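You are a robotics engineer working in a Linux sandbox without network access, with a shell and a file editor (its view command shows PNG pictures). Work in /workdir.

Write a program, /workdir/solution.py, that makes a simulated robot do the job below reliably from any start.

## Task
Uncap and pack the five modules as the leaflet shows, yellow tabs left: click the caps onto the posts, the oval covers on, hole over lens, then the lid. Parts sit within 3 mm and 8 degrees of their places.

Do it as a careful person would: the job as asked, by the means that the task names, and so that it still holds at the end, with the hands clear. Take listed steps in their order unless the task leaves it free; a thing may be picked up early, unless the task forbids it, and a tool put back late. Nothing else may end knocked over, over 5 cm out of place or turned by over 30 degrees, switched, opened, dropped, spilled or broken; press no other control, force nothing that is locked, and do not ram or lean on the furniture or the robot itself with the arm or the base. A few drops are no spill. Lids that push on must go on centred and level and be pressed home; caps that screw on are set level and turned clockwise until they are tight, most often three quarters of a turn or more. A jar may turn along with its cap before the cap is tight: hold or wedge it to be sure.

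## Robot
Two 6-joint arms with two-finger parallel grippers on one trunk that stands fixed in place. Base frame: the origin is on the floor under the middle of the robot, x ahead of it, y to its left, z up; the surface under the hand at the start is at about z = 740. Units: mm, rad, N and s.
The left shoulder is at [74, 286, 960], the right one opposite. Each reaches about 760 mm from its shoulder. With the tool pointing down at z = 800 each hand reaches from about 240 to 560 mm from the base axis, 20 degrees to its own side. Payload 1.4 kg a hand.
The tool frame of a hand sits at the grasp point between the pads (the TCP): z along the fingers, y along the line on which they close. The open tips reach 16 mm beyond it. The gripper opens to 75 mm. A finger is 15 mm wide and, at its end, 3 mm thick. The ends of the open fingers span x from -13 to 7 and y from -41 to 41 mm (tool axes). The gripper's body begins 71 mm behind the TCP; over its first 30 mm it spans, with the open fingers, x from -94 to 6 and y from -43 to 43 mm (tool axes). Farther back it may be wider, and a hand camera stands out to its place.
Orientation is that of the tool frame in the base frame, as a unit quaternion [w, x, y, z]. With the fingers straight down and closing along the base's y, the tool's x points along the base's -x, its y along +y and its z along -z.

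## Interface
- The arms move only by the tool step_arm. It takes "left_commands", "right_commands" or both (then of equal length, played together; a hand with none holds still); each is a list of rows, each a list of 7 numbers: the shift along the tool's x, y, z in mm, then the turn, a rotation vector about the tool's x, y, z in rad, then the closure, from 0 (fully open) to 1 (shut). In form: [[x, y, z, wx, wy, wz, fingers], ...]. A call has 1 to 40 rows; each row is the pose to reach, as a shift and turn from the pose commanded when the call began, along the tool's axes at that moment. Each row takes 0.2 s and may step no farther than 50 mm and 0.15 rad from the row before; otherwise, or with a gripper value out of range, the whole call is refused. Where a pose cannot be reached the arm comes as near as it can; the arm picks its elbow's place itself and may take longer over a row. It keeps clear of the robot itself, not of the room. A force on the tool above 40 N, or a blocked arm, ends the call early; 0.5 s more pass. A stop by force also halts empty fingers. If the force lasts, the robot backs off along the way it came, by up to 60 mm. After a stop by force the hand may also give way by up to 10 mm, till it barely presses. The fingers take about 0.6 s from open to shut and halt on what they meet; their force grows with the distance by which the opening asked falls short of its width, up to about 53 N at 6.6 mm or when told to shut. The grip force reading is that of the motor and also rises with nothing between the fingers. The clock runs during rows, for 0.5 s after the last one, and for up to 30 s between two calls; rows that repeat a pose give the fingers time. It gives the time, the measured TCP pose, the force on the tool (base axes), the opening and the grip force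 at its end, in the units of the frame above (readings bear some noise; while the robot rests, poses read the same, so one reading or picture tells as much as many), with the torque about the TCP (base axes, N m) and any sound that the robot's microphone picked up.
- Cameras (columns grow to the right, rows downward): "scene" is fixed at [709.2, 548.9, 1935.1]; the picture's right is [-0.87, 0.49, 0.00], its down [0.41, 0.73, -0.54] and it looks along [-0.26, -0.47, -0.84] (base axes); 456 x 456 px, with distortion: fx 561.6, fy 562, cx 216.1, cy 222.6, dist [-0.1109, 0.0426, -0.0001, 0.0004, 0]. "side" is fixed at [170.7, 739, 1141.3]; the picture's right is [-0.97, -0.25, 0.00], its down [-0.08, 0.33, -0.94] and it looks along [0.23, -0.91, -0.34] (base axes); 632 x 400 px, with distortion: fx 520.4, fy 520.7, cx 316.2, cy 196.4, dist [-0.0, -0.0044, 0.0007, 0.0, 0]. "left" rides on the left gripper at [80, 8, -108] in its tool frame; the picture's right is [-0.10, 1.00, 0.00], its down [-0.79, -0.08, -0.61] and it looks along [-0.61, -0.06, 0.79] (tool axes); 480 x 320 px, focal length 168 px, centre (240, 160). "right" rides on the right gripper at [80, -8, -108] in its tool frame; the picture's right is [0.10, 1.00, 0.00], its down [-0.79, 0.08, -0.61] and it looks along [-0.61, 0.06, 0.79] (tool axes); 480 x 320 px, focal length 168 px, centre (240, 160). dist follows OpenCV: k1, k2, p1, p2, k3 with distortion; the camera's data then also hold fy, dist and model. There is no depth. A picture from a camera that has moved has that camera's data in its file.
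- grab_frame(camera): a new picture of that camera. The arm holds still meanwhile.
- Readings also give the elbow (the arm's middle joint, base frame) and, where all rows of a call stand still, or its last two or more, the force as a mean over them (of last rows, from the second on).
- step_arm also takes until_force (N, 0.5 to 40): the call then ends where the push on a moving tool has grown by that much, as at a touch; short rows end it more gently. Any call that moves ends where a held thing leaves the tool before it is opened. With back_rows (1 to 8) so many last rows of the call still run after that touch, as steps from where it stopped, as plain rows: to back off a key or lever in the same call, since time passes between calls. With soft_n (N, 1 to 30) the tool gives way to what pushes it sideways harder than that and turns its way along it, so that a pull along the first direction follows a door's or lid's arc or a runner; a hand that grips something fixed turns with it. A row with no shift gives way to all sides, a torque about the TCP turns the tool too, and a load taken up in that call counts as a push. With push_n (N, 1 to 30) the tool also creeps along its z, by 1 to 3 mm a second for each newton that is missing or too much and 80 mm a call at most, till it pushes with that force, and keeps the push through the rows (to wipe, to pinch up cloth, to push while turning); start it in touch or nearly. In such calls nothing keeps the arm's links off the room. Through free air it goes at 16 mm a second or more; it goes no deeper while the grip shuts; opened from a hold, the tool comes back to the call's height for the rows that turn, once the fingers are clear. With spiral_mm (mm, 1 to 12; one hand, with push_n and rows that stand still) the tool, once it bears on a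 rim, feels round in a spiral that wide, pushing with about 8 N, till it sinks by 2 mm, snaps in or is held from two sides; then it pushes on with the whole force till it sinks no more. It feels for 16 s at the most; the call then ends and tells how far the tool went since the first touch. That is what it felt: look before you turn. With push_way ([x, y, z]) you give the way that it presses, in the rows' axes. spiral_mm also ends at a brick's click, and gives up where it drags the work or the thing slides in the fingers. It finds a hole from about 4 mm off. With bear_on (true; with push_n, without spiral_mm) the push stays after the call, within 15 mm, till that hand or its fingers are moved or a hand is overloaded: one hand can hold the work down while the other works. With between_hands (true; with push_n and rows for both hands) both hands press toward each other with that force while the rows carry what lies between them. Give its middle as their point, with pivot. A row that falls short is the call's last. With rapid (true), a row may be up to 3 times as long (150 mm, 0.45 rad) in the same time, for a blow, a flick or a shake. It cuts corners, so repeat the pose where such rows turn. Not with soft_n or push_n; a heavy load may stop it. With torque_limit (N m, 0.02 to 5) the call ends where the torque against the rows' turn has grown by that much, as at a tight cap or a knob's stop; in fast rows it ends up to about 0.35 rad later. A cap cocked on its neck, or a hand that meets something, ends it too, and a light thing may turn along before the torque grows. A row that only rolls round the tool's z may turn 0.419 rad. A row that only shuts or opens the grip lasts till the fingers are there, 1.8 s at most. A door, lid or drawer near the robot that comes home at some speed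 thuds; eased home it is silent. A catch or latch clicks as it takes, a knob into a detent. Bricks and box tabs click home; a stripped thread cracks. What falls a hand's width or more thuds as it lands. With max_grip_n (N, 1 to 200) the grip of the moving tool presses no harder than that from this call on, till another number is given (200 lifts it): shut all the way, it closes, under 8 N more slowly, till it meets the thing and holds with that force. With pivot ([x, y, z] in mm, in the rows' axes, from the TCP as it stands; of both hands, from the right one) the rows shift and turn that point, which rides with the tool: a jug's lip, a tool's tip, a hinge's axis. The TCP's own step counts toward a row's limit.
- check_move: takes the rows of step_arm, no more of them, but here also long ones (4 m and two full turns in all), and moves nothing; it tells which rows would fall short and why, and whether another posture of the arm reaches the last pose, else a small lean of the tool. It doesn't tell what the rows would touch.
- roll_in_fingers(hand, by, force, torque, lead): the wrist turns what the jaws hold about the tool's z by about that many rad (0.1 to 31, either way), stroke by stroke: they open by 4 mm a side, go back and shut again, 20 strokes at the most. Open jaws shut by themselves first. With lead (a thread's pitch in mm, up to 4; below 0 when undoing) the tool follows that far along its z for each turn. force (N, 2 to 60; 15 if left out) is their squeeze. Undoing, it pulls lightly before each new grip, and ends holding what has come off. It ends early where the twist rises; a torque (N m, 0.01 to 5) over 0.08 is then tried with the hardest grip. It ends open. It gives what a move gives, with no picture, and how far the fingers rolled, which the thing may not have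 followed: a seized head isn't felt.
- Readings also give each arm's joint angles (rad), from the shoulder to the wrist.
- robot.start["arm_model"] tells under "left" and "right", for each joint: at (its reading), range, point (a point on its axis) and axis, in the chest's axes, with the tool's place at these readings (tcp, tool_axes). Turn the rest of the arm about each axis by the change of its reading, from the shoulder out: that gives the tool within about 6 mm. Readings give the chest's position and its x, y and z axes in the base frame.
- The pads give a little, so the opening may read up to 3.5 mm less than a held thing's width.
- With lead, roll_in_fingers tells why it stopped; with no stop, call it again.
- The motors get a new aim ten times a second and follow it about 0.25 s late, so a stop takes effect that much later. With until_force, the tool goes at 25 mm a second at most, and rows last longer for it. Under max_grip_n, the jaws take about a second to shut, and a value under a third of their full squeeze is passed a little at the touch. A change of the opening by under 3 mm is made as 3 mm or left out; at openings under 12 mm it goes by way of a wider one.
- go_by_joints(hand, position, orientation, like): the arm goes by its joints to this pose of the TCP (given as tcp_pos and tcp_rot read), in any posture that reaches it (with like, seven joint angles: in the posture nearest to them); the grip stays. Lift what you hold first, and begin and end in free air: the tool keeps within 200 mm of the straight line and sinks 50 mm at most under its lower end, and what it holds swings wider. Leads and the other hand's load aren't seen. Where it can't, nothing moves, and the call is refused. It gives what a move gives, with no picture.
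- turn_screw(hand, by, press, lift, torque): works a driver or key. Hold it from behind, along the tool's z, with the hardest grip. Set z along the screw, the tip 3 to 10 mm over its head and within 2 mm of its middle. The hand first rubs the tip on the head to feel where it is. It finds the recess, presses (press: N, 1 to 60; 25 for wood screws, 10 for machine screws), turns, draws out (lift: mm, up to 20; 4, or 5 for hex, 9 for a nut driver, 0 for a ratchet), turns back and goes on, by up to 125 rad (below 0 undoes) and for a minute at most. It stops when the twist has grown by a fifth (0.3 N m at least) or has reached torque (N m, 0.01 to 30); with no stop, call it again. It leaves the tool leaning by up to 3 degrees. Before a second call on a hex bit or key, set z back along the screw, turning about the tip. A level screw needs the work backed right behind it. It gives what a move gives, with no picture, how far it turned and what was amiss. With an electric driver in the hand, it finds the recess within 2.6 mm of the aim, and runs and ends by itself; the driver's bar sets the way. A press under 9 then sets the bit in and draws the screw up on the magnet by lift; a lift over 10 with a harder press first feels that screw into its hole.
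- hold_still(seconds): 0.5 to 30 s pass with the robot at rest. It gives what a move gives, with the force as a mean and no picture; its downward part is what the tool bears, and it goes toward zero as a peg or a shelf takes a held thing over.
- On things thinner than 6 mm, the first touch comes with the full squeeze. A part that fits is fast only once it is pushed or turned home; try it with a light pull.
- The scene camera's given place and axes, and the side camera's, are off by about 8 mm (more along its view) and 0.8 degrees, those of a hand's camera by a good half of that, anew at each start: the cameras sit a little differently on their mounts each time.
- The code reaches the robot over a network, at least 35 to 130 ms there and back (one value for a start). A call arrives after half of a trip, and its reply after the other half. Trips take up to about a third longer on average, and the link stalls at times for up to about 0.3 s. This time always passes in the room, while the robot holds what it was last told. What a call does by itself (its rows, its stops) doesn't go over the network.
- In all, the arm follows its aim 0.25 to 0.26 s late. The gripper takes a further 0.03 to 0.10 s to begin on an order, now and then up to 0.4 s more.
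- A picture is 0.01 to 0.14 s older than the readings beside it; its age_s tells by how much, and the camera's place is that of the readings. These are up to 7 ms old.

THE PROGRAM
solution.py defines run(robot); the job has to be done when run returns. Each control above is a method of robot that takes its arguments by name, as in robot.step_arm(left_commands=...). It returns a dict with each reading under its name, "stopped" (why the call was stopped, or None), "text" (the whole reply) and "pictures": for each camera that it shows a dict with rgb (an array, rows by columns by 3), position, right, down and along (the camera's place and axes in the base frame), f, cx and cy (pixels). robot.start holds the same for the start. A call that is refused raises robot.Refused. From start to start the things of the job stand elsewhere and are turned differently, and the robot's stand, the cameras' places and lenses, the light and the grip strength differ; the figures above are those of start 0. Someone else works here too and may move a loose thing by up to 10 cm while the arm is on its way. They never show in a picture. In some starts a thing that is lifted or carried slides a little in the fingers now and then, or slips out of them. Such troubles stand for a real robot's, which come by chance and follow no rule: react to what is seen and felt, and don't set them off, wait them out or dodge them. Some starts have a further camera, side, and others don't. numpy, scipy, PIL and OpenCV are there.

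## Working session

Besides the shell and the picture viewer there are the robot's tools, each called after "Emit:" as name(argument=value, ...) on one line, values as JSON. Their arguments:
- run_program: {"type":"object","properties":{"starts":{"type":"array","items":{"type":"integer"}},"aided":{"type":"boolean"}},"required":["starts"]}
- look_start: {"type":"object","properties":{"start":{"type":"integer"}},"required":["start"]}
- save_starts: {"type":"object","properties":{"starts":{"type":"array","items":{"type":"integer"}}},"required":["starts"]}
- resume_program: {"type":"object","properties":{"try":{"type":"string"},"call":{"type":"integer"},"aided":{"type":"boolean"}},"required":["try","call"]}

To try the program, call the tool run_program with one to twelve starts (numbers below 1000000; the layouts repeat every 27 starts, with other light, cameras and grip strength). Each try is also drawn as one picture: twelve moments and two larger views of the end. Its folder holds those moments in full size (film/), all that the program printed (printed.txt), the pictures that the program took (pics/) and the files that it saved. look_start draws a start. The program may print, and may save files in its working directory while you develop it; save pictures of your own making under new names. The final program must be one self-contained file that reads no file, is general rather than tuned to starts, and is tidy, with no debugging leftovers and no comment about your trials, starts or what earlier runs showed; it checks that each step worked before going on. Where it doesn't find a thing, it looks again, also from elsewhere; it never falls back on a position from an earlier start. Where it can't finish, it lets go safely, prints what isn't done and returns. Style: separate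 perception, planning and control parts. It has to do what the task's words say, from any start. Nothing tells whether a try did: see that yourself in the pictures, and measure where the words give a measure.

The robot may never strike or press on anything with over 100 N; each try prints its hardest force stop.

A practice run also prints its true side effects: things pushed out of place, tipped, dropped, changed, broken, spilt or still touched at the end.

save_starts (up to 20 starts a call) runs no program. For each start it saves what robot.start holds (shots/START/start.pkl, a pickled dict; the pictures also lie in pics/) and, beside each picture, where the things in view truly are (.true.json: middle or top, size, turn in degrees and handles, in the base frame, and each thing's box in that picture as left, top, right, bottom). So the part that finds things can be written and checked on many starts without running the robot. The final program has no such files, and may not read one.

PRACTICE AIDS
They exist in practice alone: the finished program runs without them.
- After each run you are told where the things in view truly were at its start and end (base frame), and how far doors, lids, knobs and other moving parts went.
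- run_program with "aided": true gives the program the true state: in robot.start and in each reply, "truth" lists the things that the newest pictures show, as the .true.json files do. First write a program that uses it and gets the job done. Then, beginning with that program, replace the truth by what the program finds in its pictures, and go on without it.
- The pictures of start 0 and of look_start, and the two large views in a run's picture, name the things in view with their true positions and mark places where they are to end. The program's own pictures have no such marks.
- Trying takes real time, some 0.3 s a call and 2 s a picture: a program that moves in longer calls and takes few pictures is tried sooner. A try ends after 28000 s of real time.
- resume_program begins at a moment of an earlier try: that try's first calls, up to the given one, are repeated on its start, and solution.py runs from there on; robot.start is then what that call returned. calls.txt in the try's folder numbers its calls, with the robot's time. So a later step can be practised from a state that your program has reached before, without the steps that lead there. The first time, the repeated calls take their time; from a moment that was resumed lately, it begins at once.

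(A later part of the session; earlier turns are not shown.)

View /workdir/v/a.png

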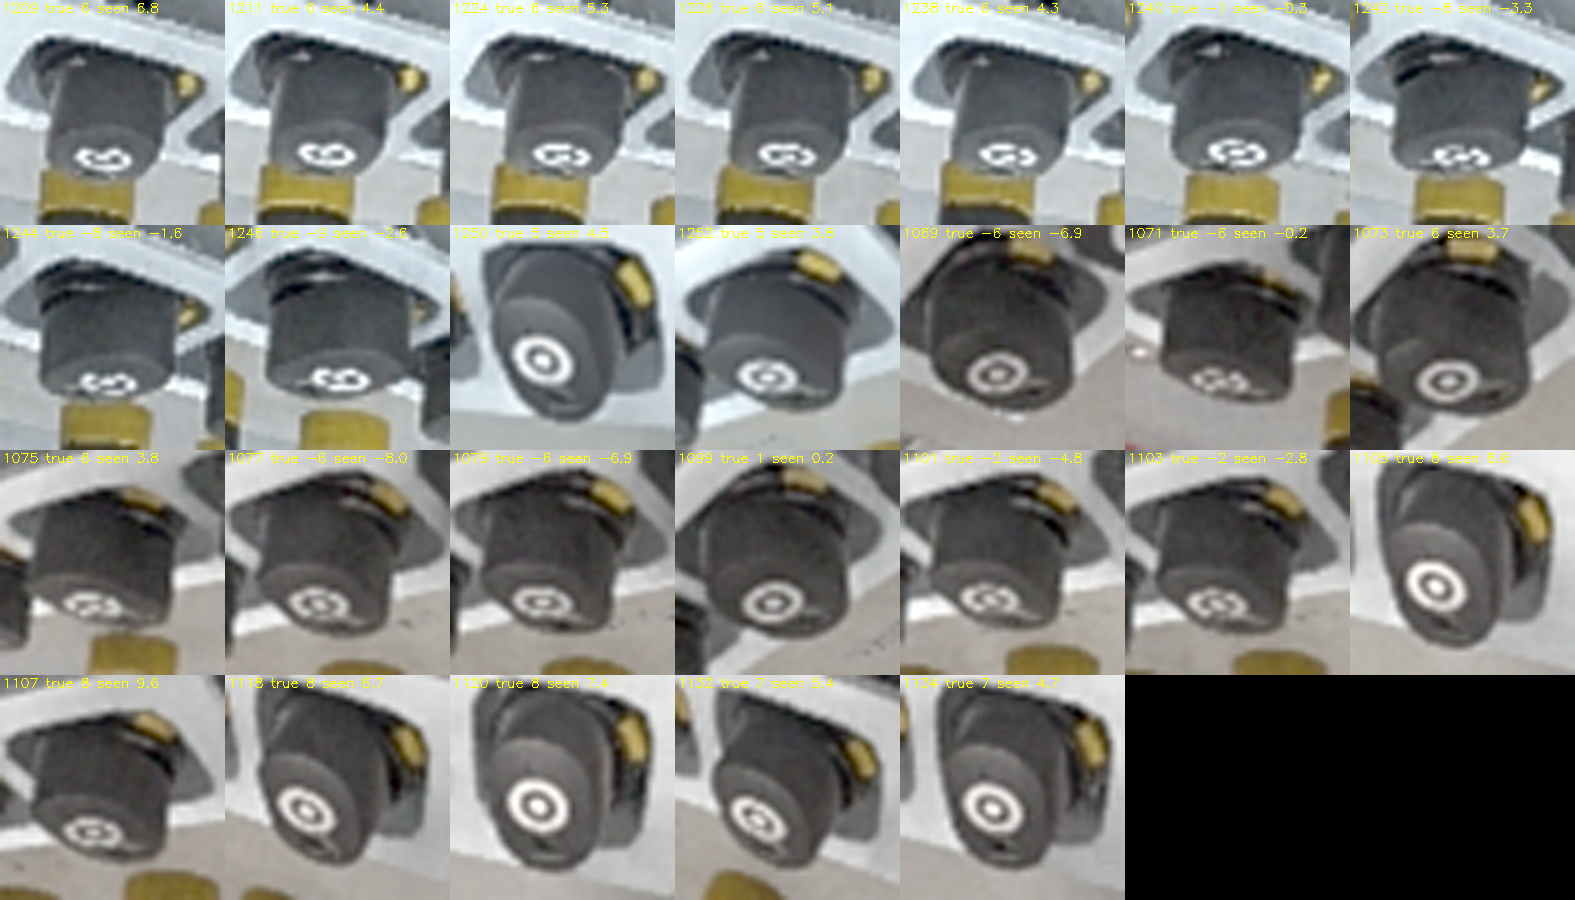

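```bash
cd /workdir; wc -l src/*; cat ed.py; grep -n "def \|^class " src/g_skills* src/h_job*
```

```text
   206 src/a_geometry.py
   350 src/b_shapes.py
   432 src/c_vision.py
   385 src/d_scene.py
   484 src/e_plan.py
   354 src/f_arm.py
   685 src/g_skills.py
   367 src/h_job.py
    65 src/z_dev.py
  3328 total
def sub(f, *pairs):
    f='/workdir/src/'+f.removesuffix('.py')+'.py' if '/' not in f else f
    s=open(f).read()
    for a,b in zip(pairs[::2],pairs[1::2]):
        assert s.count(a)==1,(f,a,s.count(a))
        s=s.replace(a,b)
    open(f,'w').write(s)
def cut(f, a, b, new):
    """replace from the start of a up to the start of b (b=None: to the end)"""
    f='/workdir/src/'+f.removesuffix('.py')+'.py' if '/' not in f else f
    s=open(f).read(); assert s.count(a)==1,(a,s.count(a)); i=s.index(a); j=len(s) if b is None else s.index(b,i+1)
    open(f,'w').write(s[:i]+new+s[j:])
src/g_skills.py:7:class Seating:
src/g_skills.py:10:    def __init__(self, entry, inside, leeway, squareness, push):
src/g_skills.py:24:class Hands:
src/g_skills.py:30:    def __init__(self, robot):
src/g_skills.py:39:    def travel(self, arm, goal, rest=3):
src/g_skills.py:45:    def move(self, arm, goal, speed=60.0, rest=3):
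src/g_skills.py:52:    def view(self, arm, target, distance, turn=0.0, lean=0.0, off=16 * DEG, tried=()):
src/g_skills.py:61:    def nearest_arm(self, place):
src/g_skills.py:64:    def stand_by(self, arm):
src/g_skills.py:69:    def rise(self, arm):
src/g_skills.py:75:    def carry_along(self):
src/g_skills.py:82:    def look(self, arm, at_other=False):
src/g_skills.py:98:    def calibrate(self, arm):
src/g_skills.py:111:    def sight(self, arm, thing, reach):
src/g_skills.py:121:    def recognise(self, arm, thing):
src/g_skills.py:138:    def look_over(self, arm, thing, grip):
src/g_skills.py:146:    def look_into_pocket(self, thing):
src/g_skills.py:162:    def inspect(self, arm, thing):
src/g_skills.py:179:    def check_seat(self, arm, thing):
src/g_skills.py:187:    def feel_load(self, arm):
src/g_skills.py:193:    def check_load(self, arm, fresh=False):
src/g_skills.py:221:    def close_on(self, arm, thing, squeeze):
src/g_skills.py:238:    def let_go(self, arm, gap=4.0):
src/g_skills.py:243:    def approach(self, thing, plan_for):
src/g_skills.py:266:    def unmoved(thing, before, leeway=1.0):
src/g_skills.py:271:    def feel_top(self, arm, thing, goal):
src/g_skills.py:286:    def descend(self, arm, goal, tolerance):
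src/g_skills.py:293:    def reach_into_pocket(self, arm, goal):
src/g_skills.py:303:    def grip(self, thing, plan_for):
src/g_skills.py:322:    def lift(self, arm):
src/g_skills.py:330:    def take(self, thing, plan_for):
src/g_skills.py:336:    def push(self, arm, force, point, shares=(0.3, 0.55, 0.8, 1.0)):
src/g_skills.py:348:    def relax(self, arm):
src/g_skills.py:353:    def holding(self, arm, goal, height=0.0):
src/g_skills.py:357:    def lower_onto(self, arm, goal):
src/g_skills.py:377:    def set_down(self, arm, goal):
src/g_skills.py:390:    def lay_down(self, arm):
src/g_skills.py:401:    def find_foot(self, arm, spot):
src/g_skills.py:414:    def take_aim(self, arm, goal, aside, below):
src/g_skills.py:439:    def work_in(self, arm, goal, below=None):
src/g_skills.py:461:    def push_in(self, arm, goal):
src/g_skills.py:476:    def centre(self, arm, goal):
src/g_skills.py:487:    def measure_turn(self, arm, cover):
src/g_skills.py:500:    def straighten(self, cover):
src/g_skills.py:526:    def measure_lid(self, arm):
src/g_skills.py:537:    def hover(self, arm, goal, height):
src/g_skills.py:551:    def press_home(self, thing, wipe=0):
src/g_skills.py:576:    def join(self, holder, kind, shape, squeeze):
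src/g_skills.py:587:        def waiting(behind, aside=0.0):
src/g_skills.py:590:        def see(reach, turns=(0.0,)):
src/g_skills.py:626:    def backing_off(self, arm):
src/g_skills.py:634:    def draw_back(self, arm, way, distance=45.0):
src/g_skills.py:637:    def pull_apart(self, holder, taker):
src/g_skills.py:648:    def hand_back(self, giver):
src/g_skills.py:674:    def close_on_head(self, arm, module, grip, axis):
src/h_job.py:7:class Job(Hands):
src/h_job.py:18:    def __init__(self, robot):
src/h_job.py:25:    def prepare(self):
src/h_job.py:50:    def sweep(self):
src/h_job.py:62:    def look_around(self, place):
src/h_job.py:73:    def seek(self, place):
src/h_job.py:76:    def survey(self):
src/h_job.py:100:    def free_seats(self, kind):
src/h_job.py:104:    def unfastened(self, kind):
src/h_job.py:107:    def unchecked_covers(self):
src/h_job.py:111:    def best_seat(self, thing):
src/h_job.py:117:    def bring(self, thing):
src/h_job.py:124:    def deliver(self, arm, seat):
src/h_job.py:135:    def seat(self, arm, seat, goal):
src/h_job.py:153:    def close_pack(self, arm, goal):
src/h_job.py:165:    def fasten(self, thing):
src/h_job.py:176:    def check_cover(self, cover):
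src/h_job.py:184:    def uncap(self, capped):
src/h_job.py:203:    def leaves_module(self, holder):
src/h_job.py:216:    def note_uncapped(self, holder):
src/h_job.py:223:    def put_by(self, arm):
src/h_job.py:228:    def put_near(self, arm, frame):
src/h_job.py:232:    def turn_over(self, overturned):
src/h_job.py:248:    def stand_up(self, thing):
src/h_job.py:265:    def handling(self, kind):
src/h_job.py:270:    def clear_away(self, thing):
src/h_job.py:274:    def advance(self, kind):
src/h_job.py:296:    def recover(self, trouble):
src/h_job.py:320:    def undone(self):
src/h_job.py:325:    def next_step(self, mishaps):
src/h_job.py:332:    def work(self):
src/h_job.py:346:    def finish(self):
src/h_job.py:359:def run(robot):
```

```bash
cd /workdir; cat src/h_job*
```

```text
# ======================================================================================
# The job
# ======================================================================================

class Job(Hands):
    """The steps of the leaflet, one after the other, each tried again if it goes wrong."""

    STEPS = {BLISTER: "the blister in its nest", CAP: "caps on the posts", MODULE: "modules in the pockets",
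             COVER: "covers on the modules", LID: "the lid on the blister"}
    SOURCES = {CAP: (CAP, CAPPED)}
    SWEEP = {"left": [(300, 180), (300, 400), (470, 400), (470, 180)],
             "right": [(250, -50), (230, -250), (230, -420), (400, -450), (400, -250), (580, -400), (580, -150)]}
    OUTSKIRTS = {"left": [(620, 350), (430, 30)], "right": [(680, -200), (680, -450), (520, -560)]}
    PATIENCE = 15       # the mishaps that are put up with in one step of the leaflet

    def __init__(self, robot):
        super().__init__(robot)
        self.sweeps, self.disturbed = 0, False
        self.survey_due, self.leads = True, []      # whether something has to be looked for, and where things were lost

    # ---- getting to know the bench

    def prepare(self):
        """Find the plate, and learn the errors of cameras and arms."""
        pictures, shots = dict(self.link.reading["pictures"]), []
        for attempt in range(4):
            for arm in self.arms:
                mount, share = find_mount(pictures[arm.side], arm.read_pose)
                arm.mount = mount if share > 0.6 or arm.mount is None else arm.mount
                dbg('  mount %.2f' % share)  # DEV
            self.scene.plate = guess_plate([Shot(picture) for picture in pictures.values()])
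            if self.scene.plate is not None:
                self.calibration.start_over(self.scene.plate)
                shots = []
                for arm in (self.right, self.left):
                    self.stand_by(self.planner.other(arm))
                    shots.append(self.calibrate(arm))
                if min(map(len, shots)) >= 3:
                    self.calibration.fix_plate()
                    self.scene.find_leaflet(sum(shots, [])[::3])
                    return
            for arm in self.arms:
                self.travel(arm, arm.station(0.25 * attempt - 0.2, 270, 930))
            pictures = {camera: self.link.picture(camera) for camera in pictures}
        self.scene.plate = None
        raise Trouble("the plate with the posts is not to be found")

    def sweep(self):
        """Shots of the whole bench, each time from other places."""
        aside, shots = 50 * bool(self.sweeps) * np.array([np.cos(2.4 * self.sweeps), np.sin(2.4 * self.sweeps)]), []
        for arm in self.arms:
            self.stand_by(self.planner.other(arm))
            arm.closure = 0.0
            for target in self.SWEEP[arm.side] + (self.OUTSKIRTS[arm.side] if self.sweeps else []):
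                if self.view(arm, np.array([*(target + aside), TABLE_Z]), 270 - 30 * (self.sweeps % 2)):
                    shots.append(self.look(arm))
        self.sweeps += 1
        return shots

    def look_around(self, place):
        """Shots of one place from several sides."""
        arm, shots = self.nearest_arm(place), []
        self.stand_by(self.planner.other(arm))
        arm.closure = 0.0
        target = np.array([max(place[0], 240), place[1], TABLE_Z])
        for turn, lean in ((0, 20), (45, 10), (-45, 10), (0, -5)):
            if any(self.view(arm, target, far, turn * DEG, lean * DEG, off * DEG) for far, off in ((220, 25), (270, 10))):
                shots.append(self.look(arm))
        return shots

    def seek(self, place):
        self.survey_due, self.disturbed, self.leads = True, True, self.leads + [place]

    def survey(self):
        """Look for what is missing: first where it was lost, then over the whole bench."""
        scene, self.survey_due, self.scene.strangers = self.scene, False, []
        for lead in self.leads[-2:] + [None] * 2:
            shots = self.sweep() if lead is None else self.look_around(lead)
            if not shots:
                continue
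            if lead is None and len(scene.trays) < len(TRAY_SIZES):
                scene.find_trays(shots)
            scene.confirm(shots)
            for kind in (BLISTER, LID):
                if kind in scene.missing():
                    scene.find_long(shots, kind, lead)
            if MODULE in scene.missing():
                scene.find_in_pockets(shots)
            kinds = [kind for kind in scene.missing() if kind in (SMALL_KINDS if self.disturbed else (CAPPED, COVER))]
            scene.find_small(shots, [posture for kind in kinds for posture in (kind.postures if self.disturbed else [kind])])
            for thing in scene.things: show(self, 'survey', thing) if thing.seat is None else 0  # DEV
            if not scene.missing():
                self.leads = []
                return

    # ---- seats

    def free_seats(self, kind):
        seats = [seat for seat in range(1 if kind.long else 5) if not self.scene.seated(kind, seat)]
        return [seat for seat in seats if kind is not COVER or self.scene.seated(MODULE, seat)]

    def unfastened(self, kind):
        return [thing for thing in self.scene.things if thing.kind is kind and thing.seat is not None and not thing.home]

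    def unchecked_covers(self):
        covers = [self.scene.seated(COVER, seat) for seat in range(len(POCKETS))]
        return [cover for cover in covers if cover and cover.checks_due]

    def best_seat(self, thing):
        """The free seat that is easiest to fill with this thing."""
        takings, seats = self.planner.takings(thing), self.free_seats(thing.kind)
        costs = [min(self.planner.direct(thing, self.scene.seat_pose(thing.kind, seat), takings).cost, 9) for seat in seats]
        return seats[int(np.argmin(costs))]

    def bring(self, thing):
        """Take the thing and carry it to a seat, or to a free spot from where that is easier."""
        if thing.kind is MODULE and len(self.free_seats(MODULE)) == len(POCKETS):
            self.check_seat(self.right, self.scene.seated(BLISTER, 0))
        seat = self.best_seat(thing)
        self.deliver(self.take(thing, lambda thing: self.planner.carry(thing, self.scene.seat_pose(thing.kind, seat))), seat)

    def deliver(self, arm, seat):
        thing = arm.load
        plan = self.planner.carry(thing, self.scene.seat_pose(thing.kind, seat))
        dbg('  deliver', thing.kind.name, seat, 'cost %.1f' % plan.cost, plan.final)  # DEV
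        if plan.final and thing.kind is LID:
            self.close_pack(arm, plan.goal)
        elif plan.final:
            self.seat(arm, seat, plan.goal)
        else:
            self.set_down(arm, self.planner.parking(arm) if plan.goal is None else plan.goal)

    def seat(self, arm, seat, goal):
        """Put the load into its seat, press it home and see that it is there."""
        thing, kind, clicks = arm.load, arm.load.kind, self.link.clicks
        spot = self.planner.touch_spot(arm, goal) if kind is COVER else None
        if spot is not None:
            self.find_foot(arm, spot)
        self.work_in(arm, goal, self.scene.seated(MODULE, seat) if kind is COVER else None)
        if kind is COVER and self.link.clicks > clicks:
            self.centre(arm, goal)
        self.let_go(arm)
        thing.pose, thing.seat, thing.home = self.scene.seat_pose(kind, seat), seat, self.link.clicks > clicks
        self.move(arm, raised(arm.tool, 25), 60, 0)
        thing.home = self.link.clicks > clicks
        checkpoint(self, arm=arm.side)  # DEV
        if kind in (BLISTER, MODULE):
            self.check_seat(arm, thing)
            thing.home = True

    def close_pack(self, arm, goal):
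        """Let the lid slip over the blister by its own weight."""
        lid, seating, clicks = arm.load, SEATINGS[LID], self.link.clicks
        self.measure_lid(arm)
        self.hover(arm, goal, seating.entry + 2.0)
        self.let_go(arm)
        lid.pose, lid.seat = goal, 0
        self.move(arm, raised(arm.tool, 30), 60, 0)
        if self.link.clicks > clicks:       # it has snapped on as it fell, so a press will not be heard
            lid.home = True
            self.press_home(lid)

    def fasten(self, thing):
        """Press a thing that lies in its seat until it clicks; if it will not, it has to be put in anew."""
        thing.presses += 1
        thing.home = self.press_home(thing, (-1, 0, 1)[thing.presses % 3] * (thing.kind is LID))
        if not thing.home and thing.presses % 3 == 0:
            if thing.kind is not COVER:
                thing.seat, thing.propped = None, thing.kind.long
                raise Trouble(f"the {thing.kind.name} does not click home")
            self.check_seat(self.planner.press(thing).arm, thing)
            thing.home = True

    def check_cover(self, cover):
        """Before the lid goes on, see that a covered module sits straight."""
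        cover.checks_due -= 1
        if not self.straighten(cover):
            cover.checks_due = 0

    # ---- the steps

    def uncap(self, capped):
        """Pull the cap off between the hands, click it onto a post, and put the bare module by."""
        clicks = self.link.clicks
        holder = self.grip(capped, self.planner.lift)
        taker = self.planner.other(holder)
        if self.link.clicks < clicks and self.leaves_module(holder):
            cap = self.note_uncapped(holder)
            self.check_load(holder, fresh=True)
            return self.deliver(holder, self.best_seat(cap))
        module = self.join(self.lift(holder), MODULE, CONTACTS, 40)
        self.met = {arm.side: (arm.q, arm.slack) for arm in self.arms}
        self.pull_apart(holder, taker)
        self.scene.things.append(module)
        cap = self.note_uncapped(holder)
        self.stand_by(taker)
        self.check_load(holder, fresh=True)
        self.deliver(holder, self.best_seat(cap))
        self.put_by(self.hand_back(taker))

    def leaves_module(self, holder):
        """Lift a cap that the squeeze alone has popped off; true if its module is seen to stay behind."""
        frame, views = holder.load.level, self.planner.side_views(holder, holder.tool, behind=True)
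        self.move(holder, raised(holder.tool, 22), 30)
        for tool in views[:3]:
            self.travel(holder, tool)
            module = self.scene.identify([self.look(holder).masked([holder.load.hull], 3)], frame, (MODULE,), 12)
            dbg('    left behind', module and module.score)  # DEV
            if module:
                self.scene.things.append(module)
                return True
        return False

    def note_uncapped(self, holder):
        """From now on this hand holds a cap alone; gives that cap."""
        self.scene.forget(holder.load)
        holder.load, holder.load_pose = Thing(CAP, holder.load.pose), holder.load_pose @ pose(CAP_ON_MODULE * UP)
        self.scene.things.append(holder.load)
        return holder.load

    def put_by(self, arm):
        """Set a bare module down where it is handy for the pocket that will be its own."""
        seats = self.free_seats(MODULE)
        self.put_near(arm, self.scene.seat_pose(MODULE, seats[(len(self.scene.loose(MODULE)) - 1) % len(seats)]))

    def put_near(self, arm, frame):
        plan = self.planner.relay(arm.load, frame, self.planner.takings(arm.load))
        self.set_down(arm, self.planner.parking(arm) if plan.goal is None else plan.goal)

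    def turn_over(self, overturned):
        """Pass a cap or a cover that lies upside down to the other hand, which sets it down the right way up."""
        giver, kind = self.take(overturned, self.planner.lift), overturned.kind
        overturned.kind, giver.load_pose = kind.upright, giver.load_pose @ kind.rest
        try:
            thing = self.join(giver, kind.upright, COVER_RING if kind.upright is COVER else CAP_DISC, 30)
        finally:
            overturned.kind, giver.load_pose = kind, giver.load_pose @ inverse(kind.rest)
        self.scene.forget(overturned)
        self.scene.things.append(thing)
        self.let_go(giver, 8)
        self.draw_back(giver, -thing.pose[:3, 2])
        self.stand_by(giver)
        taker = self.planner.other(giver)
        self.set_down(taker, self.planner.parking(taker))

    def stand_up(self, thing):
        """Take a toppled thing, tip it back as far as the hand allows, and let it settle on its foot."""
        arm = self.grip(thing, self.planner.lift)
        self.move(arm, raised(arm.tool, 22), 50)
        angle = righting(inverse(arm.load_pose))
        if angle < min(thing.kind.tipped - 45 * DEG, 60 * DEG):
            self.put_near(arm, arm.station(0.0, 380, TABLE_Z))
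            raise Trouble(f"the {thing.kind.name} needs another grip to be stood up")
        goal = self.planner.parking(arm, angle)
        self.travel(arm, self.holding(arm, goal, 25))
        self.feel_load(arm)
        self.move(arm, self.holding(arm, goal, -5), 20)
        self.let_go(arm, 8)
        self.move(arm, raised(arm.tool, 40))
        self.scene.forget(thing)
        self.seek(thing.place)

    def handling(self, kind):
        if kind.upright is not kind:
            return self.stand_up if kind in TOPPLED else self.turn_over
        return self.uncap if kind is CAPPED else self.bring

    def clear_away(self, thing):
        arm = self.take(thing, self.planner.lift)
        self.set_down(arm, self.planner.parking(arm))

    def advance(self, kind):
        """Do one piece of work toward filling the seats of this kind."""
        strays = [thing for thing in self.scene.strays() if thing.failures < 3 + 2 * list(self.STEPS).index(kind)]
        things = strays or self.scene.loose(*self.SOURCES.get(kind, (kind,)))
        if self.survey_due:
            return self.survey()
        if self.unfastened(kind):
            return self.fasten(self.unfastened(kind)[0])
        if kind is LID and self.unchecked_covers():
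            return self.check_cover(self.unchecked_covers()[0])
        if not things:
            self.survey_due = self.disturbed = True
            raise Trouble(f"no {kind.name} is in sight")
        thing = min(things, key=lambda thing: (thing.failures, thing.kind is not kind, self.planner.lift(thing).cost))
        try:
            if self.scene.pocketed(thing):
                self.look_into_pocket(thing)
            (self.clear_away if strays and thing.kind not in TOPPLED else self.handling(thing.kind))(thing)
        except MISHAPS:
            thing.failures, thing.kinds = thing.failures + 1, self.scene.lookalikes(thing.kind)
            raise

    def recover(self, trouble):
        """Get both hands free again, with what they hold set down."""
        for attempt in range(5):
            dbg('TROUBLE', trouble); checkpoint(self)  # DEV
            if isinstance(trouble, Lost):
                self.scene.forget(trouble.thing)
                self.seek(trouble.thing.place)
            try:
                for arm in self.arms:
                    self.rise(arm)
                    self.feel_load(arm)
                for arm in sorted(self.arms, key=lambda arm: arm.from_below):
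                    if arm.from_below:
                        self.put_by(self.hand_back(arm))
                    elif arm.load:
                        if attempt > 1:
                            self.stand_by(arm)
                        self.set_down(arm, self.planner.parking(arm))
                return
            except MISHAPS as another:
                dbg('' if isinstance(another, Trouble) else 'CRASH ' + __import__('traceback').format_exc())  # DEV
                trouble = another
        raise trouble

    def undone(self):
        counts = {kind: sum(thing.kind is kind and thing.home for thing in self.scene.things) for kind in self.STEPS}
        return [text if kind.long else f"{5 - counts[kind]} {text}" for kind, text in self.STEPS.items()
                if counts[kind] < (1 if kind.long else 5)]

    def next_step(self, mishaps):
        """The first step of the leaflet that is still open and can be worked on, or None."""
        steps = [BLISTER]
        if not self.free_seats(BLISTER):
            steps = [kind for kind in self.STEPS if self.free_seats(kind) or self.unfastened(kind)]
        return next((kind for kind in steps if mishaps[kind] <= self.PATIENCE and (kind is not LID or len(steps) == 1)), None)

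    def work(self):
        mishaps = collections.Counter()
        for _ in range(160):
            kind = self.next_step(mishaps)
            if kind is None:
                return
            try:
                self.advance(kind)
                checkpoint(self)  # DEV
            except MISHAPS as trouble:
                dbg('' if isinstance(trouble, Trouble) else 'CRASH ' + __import__('traceback').format_exc())  # DEV
                mishaps[kind] += 1
                self.recover(trouble)

    def finish(self):
        """Leave nothing in the fingers, take the hands clear, and tell what is not done."""
        for _ in range(2):
            for arm in self.arms:
                with contextlib.suppress(*MISHAPS):
                    if arm.load:
                        self.lay_down(arm)
            for arm in self.arms:
                with contextlib.suppress(*MISHAPS):
                    self.stand_by(arm)
        print("Not done: " + ", ".join(self.undone()) if self.undone() else "All five modules are packed.")


def run(robot):
    job = Job(robot)
    try:
        job.prepare()
        job.work()
    except MISHAPS as trouble:
        print(f"Giving up: {trouble}.")
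    finally:
        job.finish()
```

```bash
cd /workdir; sed -n 36,335p src/g_skills.py
```

```text
    # ---- getting about

    def travel(self, arm, goal, rest=3):
        reply = arm.follow(self.planner.route(arm, goal), rest)
        self.carry_along()
        if reply["stopped"] or np.linalg.norm((arm.tool - goal)[:3, 3]) > 15:
            raise Trouble(f"the {arm.side} hand did not get through: {reply['stopped']}")

    def move(self, arm, goal, speed=60.0, rest=3):
        reply = arm.move(goal, speed, rest)
        self.carry_along()
        if reply["stopped"]:
            raise Trouble(f"the {arm.side} hand was stopped: {reply['stopped']}")
        return reply

    def view(self, arm, target, distance, turn=0.0, lean=0.0, off=16 * DEG, tried=()):
        """Take the hand to where its camera sees the target; false if that cannot be done."""
        tool = self.planner.view(arm, target, distance, turn, lean, off, tried)
        with contextlib.suppress(Trouble):
            if tool is not None:
                self.travel(arm, tool)
                return True
        return False

    def nearest_arm(self, place):
        return min(self.arms, key=lambda arm: np.linalg.norm((place - arm.chain.base)[:2]))

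    def stand_by(self, arm):
        station = arm.station(-0.5, 300, 900)
        if np.linalg.norm((arm.tool - station)[:3, 3]) > 30:
            self.travel(arm, station, 0)

    def rise(self, arm):
        """Draw a hand that is down among the things slowly up, so that it drags none of them along."""
        depth = SAFE_Z - 10 - self.planner.lowest(arm, arm.tool)
        if depth > 3:
            self.move(arm, raised(arm.tool, min(depth, 20)), 20, 0)

    def carry_along(self):
        for arm in self.arms:
            if arm.load:
                arm.load.pose = arm.tool @ arm.load_pose

    # ---- looking

    def look(self, arm, at_other=False):
        """A shot from the hand's camera; the plate, if it is in view, corrects the arm's pose."""
        self.carry_along()
        shot, other = arm.look(), self.planner.other(arm).hulls()
        shape, hulls = self.scene.landmark()
        clear = shot.masked(hulls + other)
        near = np.linalg.norm(shot.eye - apply(self.scene.plate, [-40, 0, 0])) < 300
        if near and clear.share_seen(shape, self.scene.plate) > 0.4:
            fit = fit_shape(clear, shape, self.scene.plate, [4, 4, 4, 0.02, 0.02, 0.02], reaches=(6, 4, 2.5, 1.5))
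            before = arm.tool  # DEV
            if fit.share > 0.6 and fit.matched > 50:
                arm.learn_from_plate(shot, fit)
                self.carry_along()
            dbg('    plate', fit.matched, '%.2f' % fit.share, (arm.tool - before)[:3, 3])  # DEV
        return shot if at_other else shot.masked(other)

    def calibrate(self, arm):
        """Learn the arm's errors from views of the plate; gives the shots that showed it."""
        shots = []
        for turn, lean, distance, off in self.CALIBRATION_VIEWS:
            if self.view(arm, apply(self.scene.plate, [-35, 0, 8]), distance, turn * DEG, lean * DEG, off * DEG):
                shot = arm.look().masked(self.planner.other(arm).hulls())
                fit = search_plate(shot, BARE_PLATE, self.scene.plate)
                if fit.share > 0.6 and arm.learn_from_plate(shot, fit) < Calibration.OUTLIER:
                    self.scene.plate = self.calibration.plate()
                    shots.append(shot)
                dbg('  cal', arm.side, fit.matched, '%.2f' % fit.share, len(shots))  # DEV
        return shots

    def sight(self, arm, thing, reach):
        """Look at a loose thing and bring its pose up to date; false if it does not show."""
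        shot = self.look(arm).masked(self.scene.clutter(thing), 1)
        if not thing.refine(shot, reach, shape=self.scene.telling_shape(thing)):
            return False
        if not self.scene.pocketed(thing):
            thing.find_front(shot)
        show(self, 'sight', thing)  # DEV
        return True

    def recognise(self, arm, thing):
        """The same for a first close look: the thing may lie otherwise, or be something else, than it seemed."""
        shot = self.look(arm).masked(self.scene.clutter(thing), 1)
        thing.doubt()
        if len(thing.kinds) > 1 or thing.kind.upright is COVER:
            found = self.scene.identify([shot], thing.pose, thing.kinds, 12)
            if found is None:
                return False
            agree = np.sign(found.pose[:3, 0] @ thing.pose[:3, 0])
            front = found.front + agree * thing.front * (found.kind is thing.kind)
            thing.kind, thing.kinds, thing.pose, thing.front = found.kind, (found.kind,), found.pose, front
        if not thing.refine(shot, 12, span(24 * DEG, 8 * DEG) if thing.kind.period else [0]):
            return False
        thing.find_front(shot)
        show(self, 'recognise', thing)  # DEV
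        return True

    def look_over(self, arm, thing, grip):
        """Recognise the thing from beside its grasp; from other sides too, since a glare may hide its outline."""
        for tool in self.planner.side_views(arm, thing.level @ grip):
            self.travel(arm, tool)
            if self.sight(arm, thing, 6) if self.scene.pocketed(thing) else self.recognise(arm, thing):
                return
        raise Lost(thing, "is not where it was")

    def look_into_pocket(self, thing):
        """Recognise a thing in a pocket from above, and the blister with it: the room beside it has to be known well."""
        arm, blister = self.nearest_arm(thing.place), self.scene.blister_under(thing.place)
        self.stand_by(self.planner.other(arm))
        arm.closure = 0.0
        shots = [self.look(arm) for turn in (40, -40, 0) if self.view(arm, thing.place, 180, turn * DEG, 12 * DEG)][::-1]
        if shots and blister.seat is None:
            blister.doubt()
            blister.refine(shots[0], 6)
        found = self.scene.identify(shots, thing.pose, thing.kinds, 12)
        if found is None:
            raise Lost(thing, "is not where it was")
        thing.kind, thing.pose, thing.front = found.kind, found.pose, found.front
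        thing.doubt([1, 1, 0.5, 0.005, 0.005, 0.02])
        show(self, 'under it', blister); show(self, 'in pocket', thing)  # DEV

    def inspect(self, arm, thing):
        """Look at a thing in its seat from aslant, if need be with the other hand too; true if it shows as it should."""
        expected = self.scene.seat_pose(MODULE, thing.seat) if thing.kind is MODULE else thing.pose
        target, other, eyes = thing.place + 10 * UP, self.planner.other(arm), []
        for looker, turn, lean in ((arm, 0, 28), (arm, 25, 18), (other, 0, 28), (arm, -25, 18)):
            self.stand_by(self.planner.other(looker))
            turn = self.planner.square_on(looker, target) + turn * DEG
            if self.view(looker, target, 230 if thing.kind.long else 150, turn, lean * DEG, tried=eyes):
                thing.pose, shot = expected, self.look(looker)
                eyes.append(shot.eye)
                seen = thing.shows_seated(shot.masked(self.scene.clutter(thing), 0) if thing.kind is BLISTER else shot)
                show(self, 'inspect %s %.1f' % (seen, thing.footing), thing)  # DEV
                if seen:
                    self.stand_by(other)
                    return True
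        return False

    def check_seat(self, arm, thing):
        if self.inspect(arm, thing):
            return
        if thing.kind is BLISTER:
            thing.seat, thing.home, thing.propped = None, False, True
            raise Trouble("the blister does not lie flat in its nest")
        raise Lost(thing, "is not in its seat")

    def feel_load(self, arm):
        thing = arm.load
        if thing and arm.width < thing.kind.thinnest - 5:
            arm.load = None
            raise Lost(thing, "slipped out of the fingers")

    def check_load(self, arm, fresh=False):
        """See that the load is still in the fingers, and how it sits there; gives the shot."""
        self.feel_load(arm)
        thing, kind, turns, shot = arm.load, arm.load.kind, [0.0], self.look(arm)
        if kind is MODULE and not fresh:    # its outline is lost in the shade of a pocket
            return shot
        if fresh and kind.oval and DEG < abs(kind.askew(inverse(arm.load_pose))) < 60 * DEG:
            turns = np.linspace(0, kind.askew(inverse(arm.load_pose)), 9)
        spread = [0.8, 0.2, 0.8, 0.01, 0.03, 0.03] if fresh else [0.15, 0.15, 0.15, 0.005, 0.02, 0.015]
        spin, sinking = np.kron(np.eye(2), arm.load_pose[:3, :3]), np.r_[thing.pose[2, :3], 0, 0, 0]
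        held, slid = Thing(kind, thing.pose), Thing(kind, thing.pose)
        held.doubt(spin.T @ np.diag(np.square(spread)) @ spin + 0.7 * np.outer(sinking, sinking))
        slid.doubt(16 * held.covariance)
        share, enough = held.refine(shot, float(len(turns) > 1), turns, enough=0.38), 0.5 if kind is LID else 0.6
        if share < enough and slid.refine(shot, 7, turns, enough=max(enough, share + 0.27)):
            held = slid
        elif not share:
            raise Trouble(f"the {kind.name} has shifted in the fingers")
        dbg('    in hand', held is slid, '%.2f' % share, inverse(arm.tool)[:3, :3] @ (held.pose - thing.pose)[:3, 3], pose_step(inverse(thing.pose) @ held.pose)[3:] / DEG)  # DEV
        thing.pose, thing.covariance = held.pose, held.covariance
        if kind is MODULE:
            thing.find_front(shot, 7 * DEG)
        arm.load_pose = inverse(arm.tool) @ thing.pose
        show(self, 'held', thing)  # DEV
        return shot

    # ---- taking and letting go

    def close_on(self, arm, thing, squeeze):
        """Shut the fingers, and feel that the thing is between them; gives the arm."""
        grip = inverse(thing.pose) @ arm.tool
        width, opening = thing.kind.width(grip), arm.width
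        if thing.kind is COVER and abs(thing.kind.askew(grip)) > 10 * DEG:      # a hard squeeze could shoot it away as it turns
            arm.set_width(0, max_grip_n=5)
        arm.set_width(0, max_grip_n=squeeze)
        dbg('    closed', arm.width, 'expected %.1f' % width)  # DEV
        if not thing.kind.thinnest - 5 < arm.width < width + 3:
            arm.set_width(opening)
            raise Trouble(f"the fingers did not close on the {thing.kind.name}")
        arm.load, arm.load_pose = thing, inverse(arm.tool) @ thing.pose
        if thing.kind.long or thing.kind is MODULE and arm.width < MODULE.thinnest + 1:
            arm.load_pose = inverse(thing.kind.squared(inverse(arm.load_pose)))
        arm.load_pose[1, 3] = 0.0
        return arm

    def let_go(self, arm, gap=4.0):
        self.carry_along()
        arm.set_width(arm.width + 1 + 2 * gap)
        arm.load = None

    def approach(self, thing, plan_for):
        """Bring a hand close over the thing, as the plan has it, which is made anew if the thing lies otherwise."""
        for attempt in range(4):
            plan, kind, before = plan_for(thing), thing.kind, thing.pose
            if plan.arm is None:
                raise Lost(thing, "seems to be out of reach")
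            arm, grip = plan.arm, plan.grasp.grips
            dbg('  plan', kind.name, arm.side, 'cost %.1f' % plan.cost, 'final', plan.final, 'lean %.0f' % (180 - tilt_of(grip) / DEG), 'askew %.0f' % (kind.askew(grip) / DEG), 'open %.1f' % plan.grasp.openings, None if plan.goal is None else plan.goal[:3, 3])  # DEV
            self.stand_by(self.planner.other(arm))
            arm.closure = 1 - plan.grasp.openings / Arm.OPEN
            self.look_over(arm, thing, grip)
            if thing.kind.name != kind.name:
                raise Trouble(f"what seemed a {kind.name} is a {thing.kind.name}")
            if self.unmoved(thing, before):
                clear, seen = max(kind.height - apply(grip, TIP_CORNER)[2], 0), False
                for height in (clear + 18, clear + 5):
                    self.move(arm, raised(thing.level @ grip, height))
                    seen |= self.sight(arm, thing, 3)
                if (seen or attempt > 0) and self.unmoved(thing, before, 1.6):
                    return plan
        raise Trouble(f"the {thing.kind.name} does not show clearly")

    @staticmethod
    def unmoved(thing, before, leeway=1.0):
        """Whether a plan for the thing's former pose still holds. The ends of the clear lid show only roughly."""
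        change = pose_step(inverse(before) @ thing.pose)
        return np.linalg.norm(change[:2] / [4 if thing.kind is LID else 1, 1]) < 5 * leeway and abs(change[5]) < 10 * DEG * leeway

    def feel_top(self, arm, thing, goal):
        """Touch the thing's top with shut fingers; puts its height right, and gives the change."""
        opening, top = Arm.OPEN * (1 - arm.closure), thing.place[2] + thing.kind.height
        touching = raised(goal, top - apply(goal, TIP_CORNER)[2])
        self.move(arm, raised(touching, 8), 40)
        arm.settle(raised(touching, 8), 1.5, 3, (1, 1, 0.2, 10, 10, 10))
        arm.set_width(5)
        self.move(arm, raised(touching, -7), 20)
        change = float(np.clip(hand_points(arm.tool, arm.width)[:, 2].min() + Arm.GIVE - top, -4, 4))
        dbg('    top %.1f' % (hand_points(arm.tool, arm.width)[:, 2].min() - top), (arm.tool - touching)[:3, 3], arm.force)  # DEV
        self.move(arm, raised(touching, change + 6), 40, 0)
        arm.set_width(opening)
        thing.pose = raised(thing.pose, change)
        return change

    def descend(self, arm, goal, tolerance):
        """Take the hand to just above the goal, and straight down to it."""
        arm.settle(raised(goal, (arm.tool - goal)[2, 3]), tolerance, 4, (1, 1, 0.2, 10, 10, 10))
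        dbg('    hovering', (arm.tool - goal)[:3, 3])  # DEV
        self.move(arm, goal, 30)
        dbg('    arrived', (arm.tool - goal)[:3, 3], arm.force)  # DEV

    def reach_into_pocket(self, arm, goal):
        """Feel for the narrow room between a thing and the walls of its pocket; gives the pose in which the tips got in."""
        for aside in (0.0, 1.2, -1.2, 2.4, -2.4):
            beside = goal @ pose([0, aside, 0])
            self.descend(arm, beside, 0.6)
            if (arm.tool - goal)[2, 3] < 2.2:
                return beside
            self.move(arm, raised(arm.tool, 7), 30)
        raise Trouble("the fingers find no room in the pocket")

    def grip(self, thing, plan_for):
        """Shut a hand on a thing where it lies; gives that arm."""
        plan = self.approach(thing, plan_for)
        arm, goal, gap = plan.arm, thing.level @ plan.grasp.grips, plan.grasp.gaps
        thing.stood = None if thing.propped else thing.level
        if thing.kind is CAPPED:    # the fingers must take the cap alone, or their squeeze may pop it off
            goal = raised(goal, self.feel_top(arm, thing, goal))
        if self.scene.pocketed(thing):
            goal = self.reach_into_pocket(arm, goal)
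        else:
            self.descend(arm, goal, 0.3 * gap + 0.6)
        arm.settle(goal, 2.0 if thing.kind is LID else min(0.3 * gap + 0.2, 1.0))
        dbg('    settled', (arm.tool - goal)[:3, 3])  # DEV
        for higher in (2.0, 4.0) if thing.kind is MODULE else ():      # the tips may meet its wider base
            with contextlib.suppress(Trouble):
                return self.close_on(arm, thing, thing.kind.squeeze)
            arm.settle(raised(goal, higher), 0.8)
        return self.close_on(arm, thing, thing.kind.squeeze)

    def lift(self, arm):
        self.move(arm, raised(arm.tool, 22), 50)
        self.check_load(arm, fresh=True)
        overhang = ROBOT_FRONT + 15 - arm.load.hull[:, 0].min()
        if overhang > 0:
            self.move(arm, shifted(arm.tool, [overhang, 0, 0]), 40, 0)
        return arm

    def take(self, thing, plan_for):
        """Pick a thing up; gives the arm that has it."""
        return self.lift(self.grip(thing, plan_for))

    # ---- setting down
```

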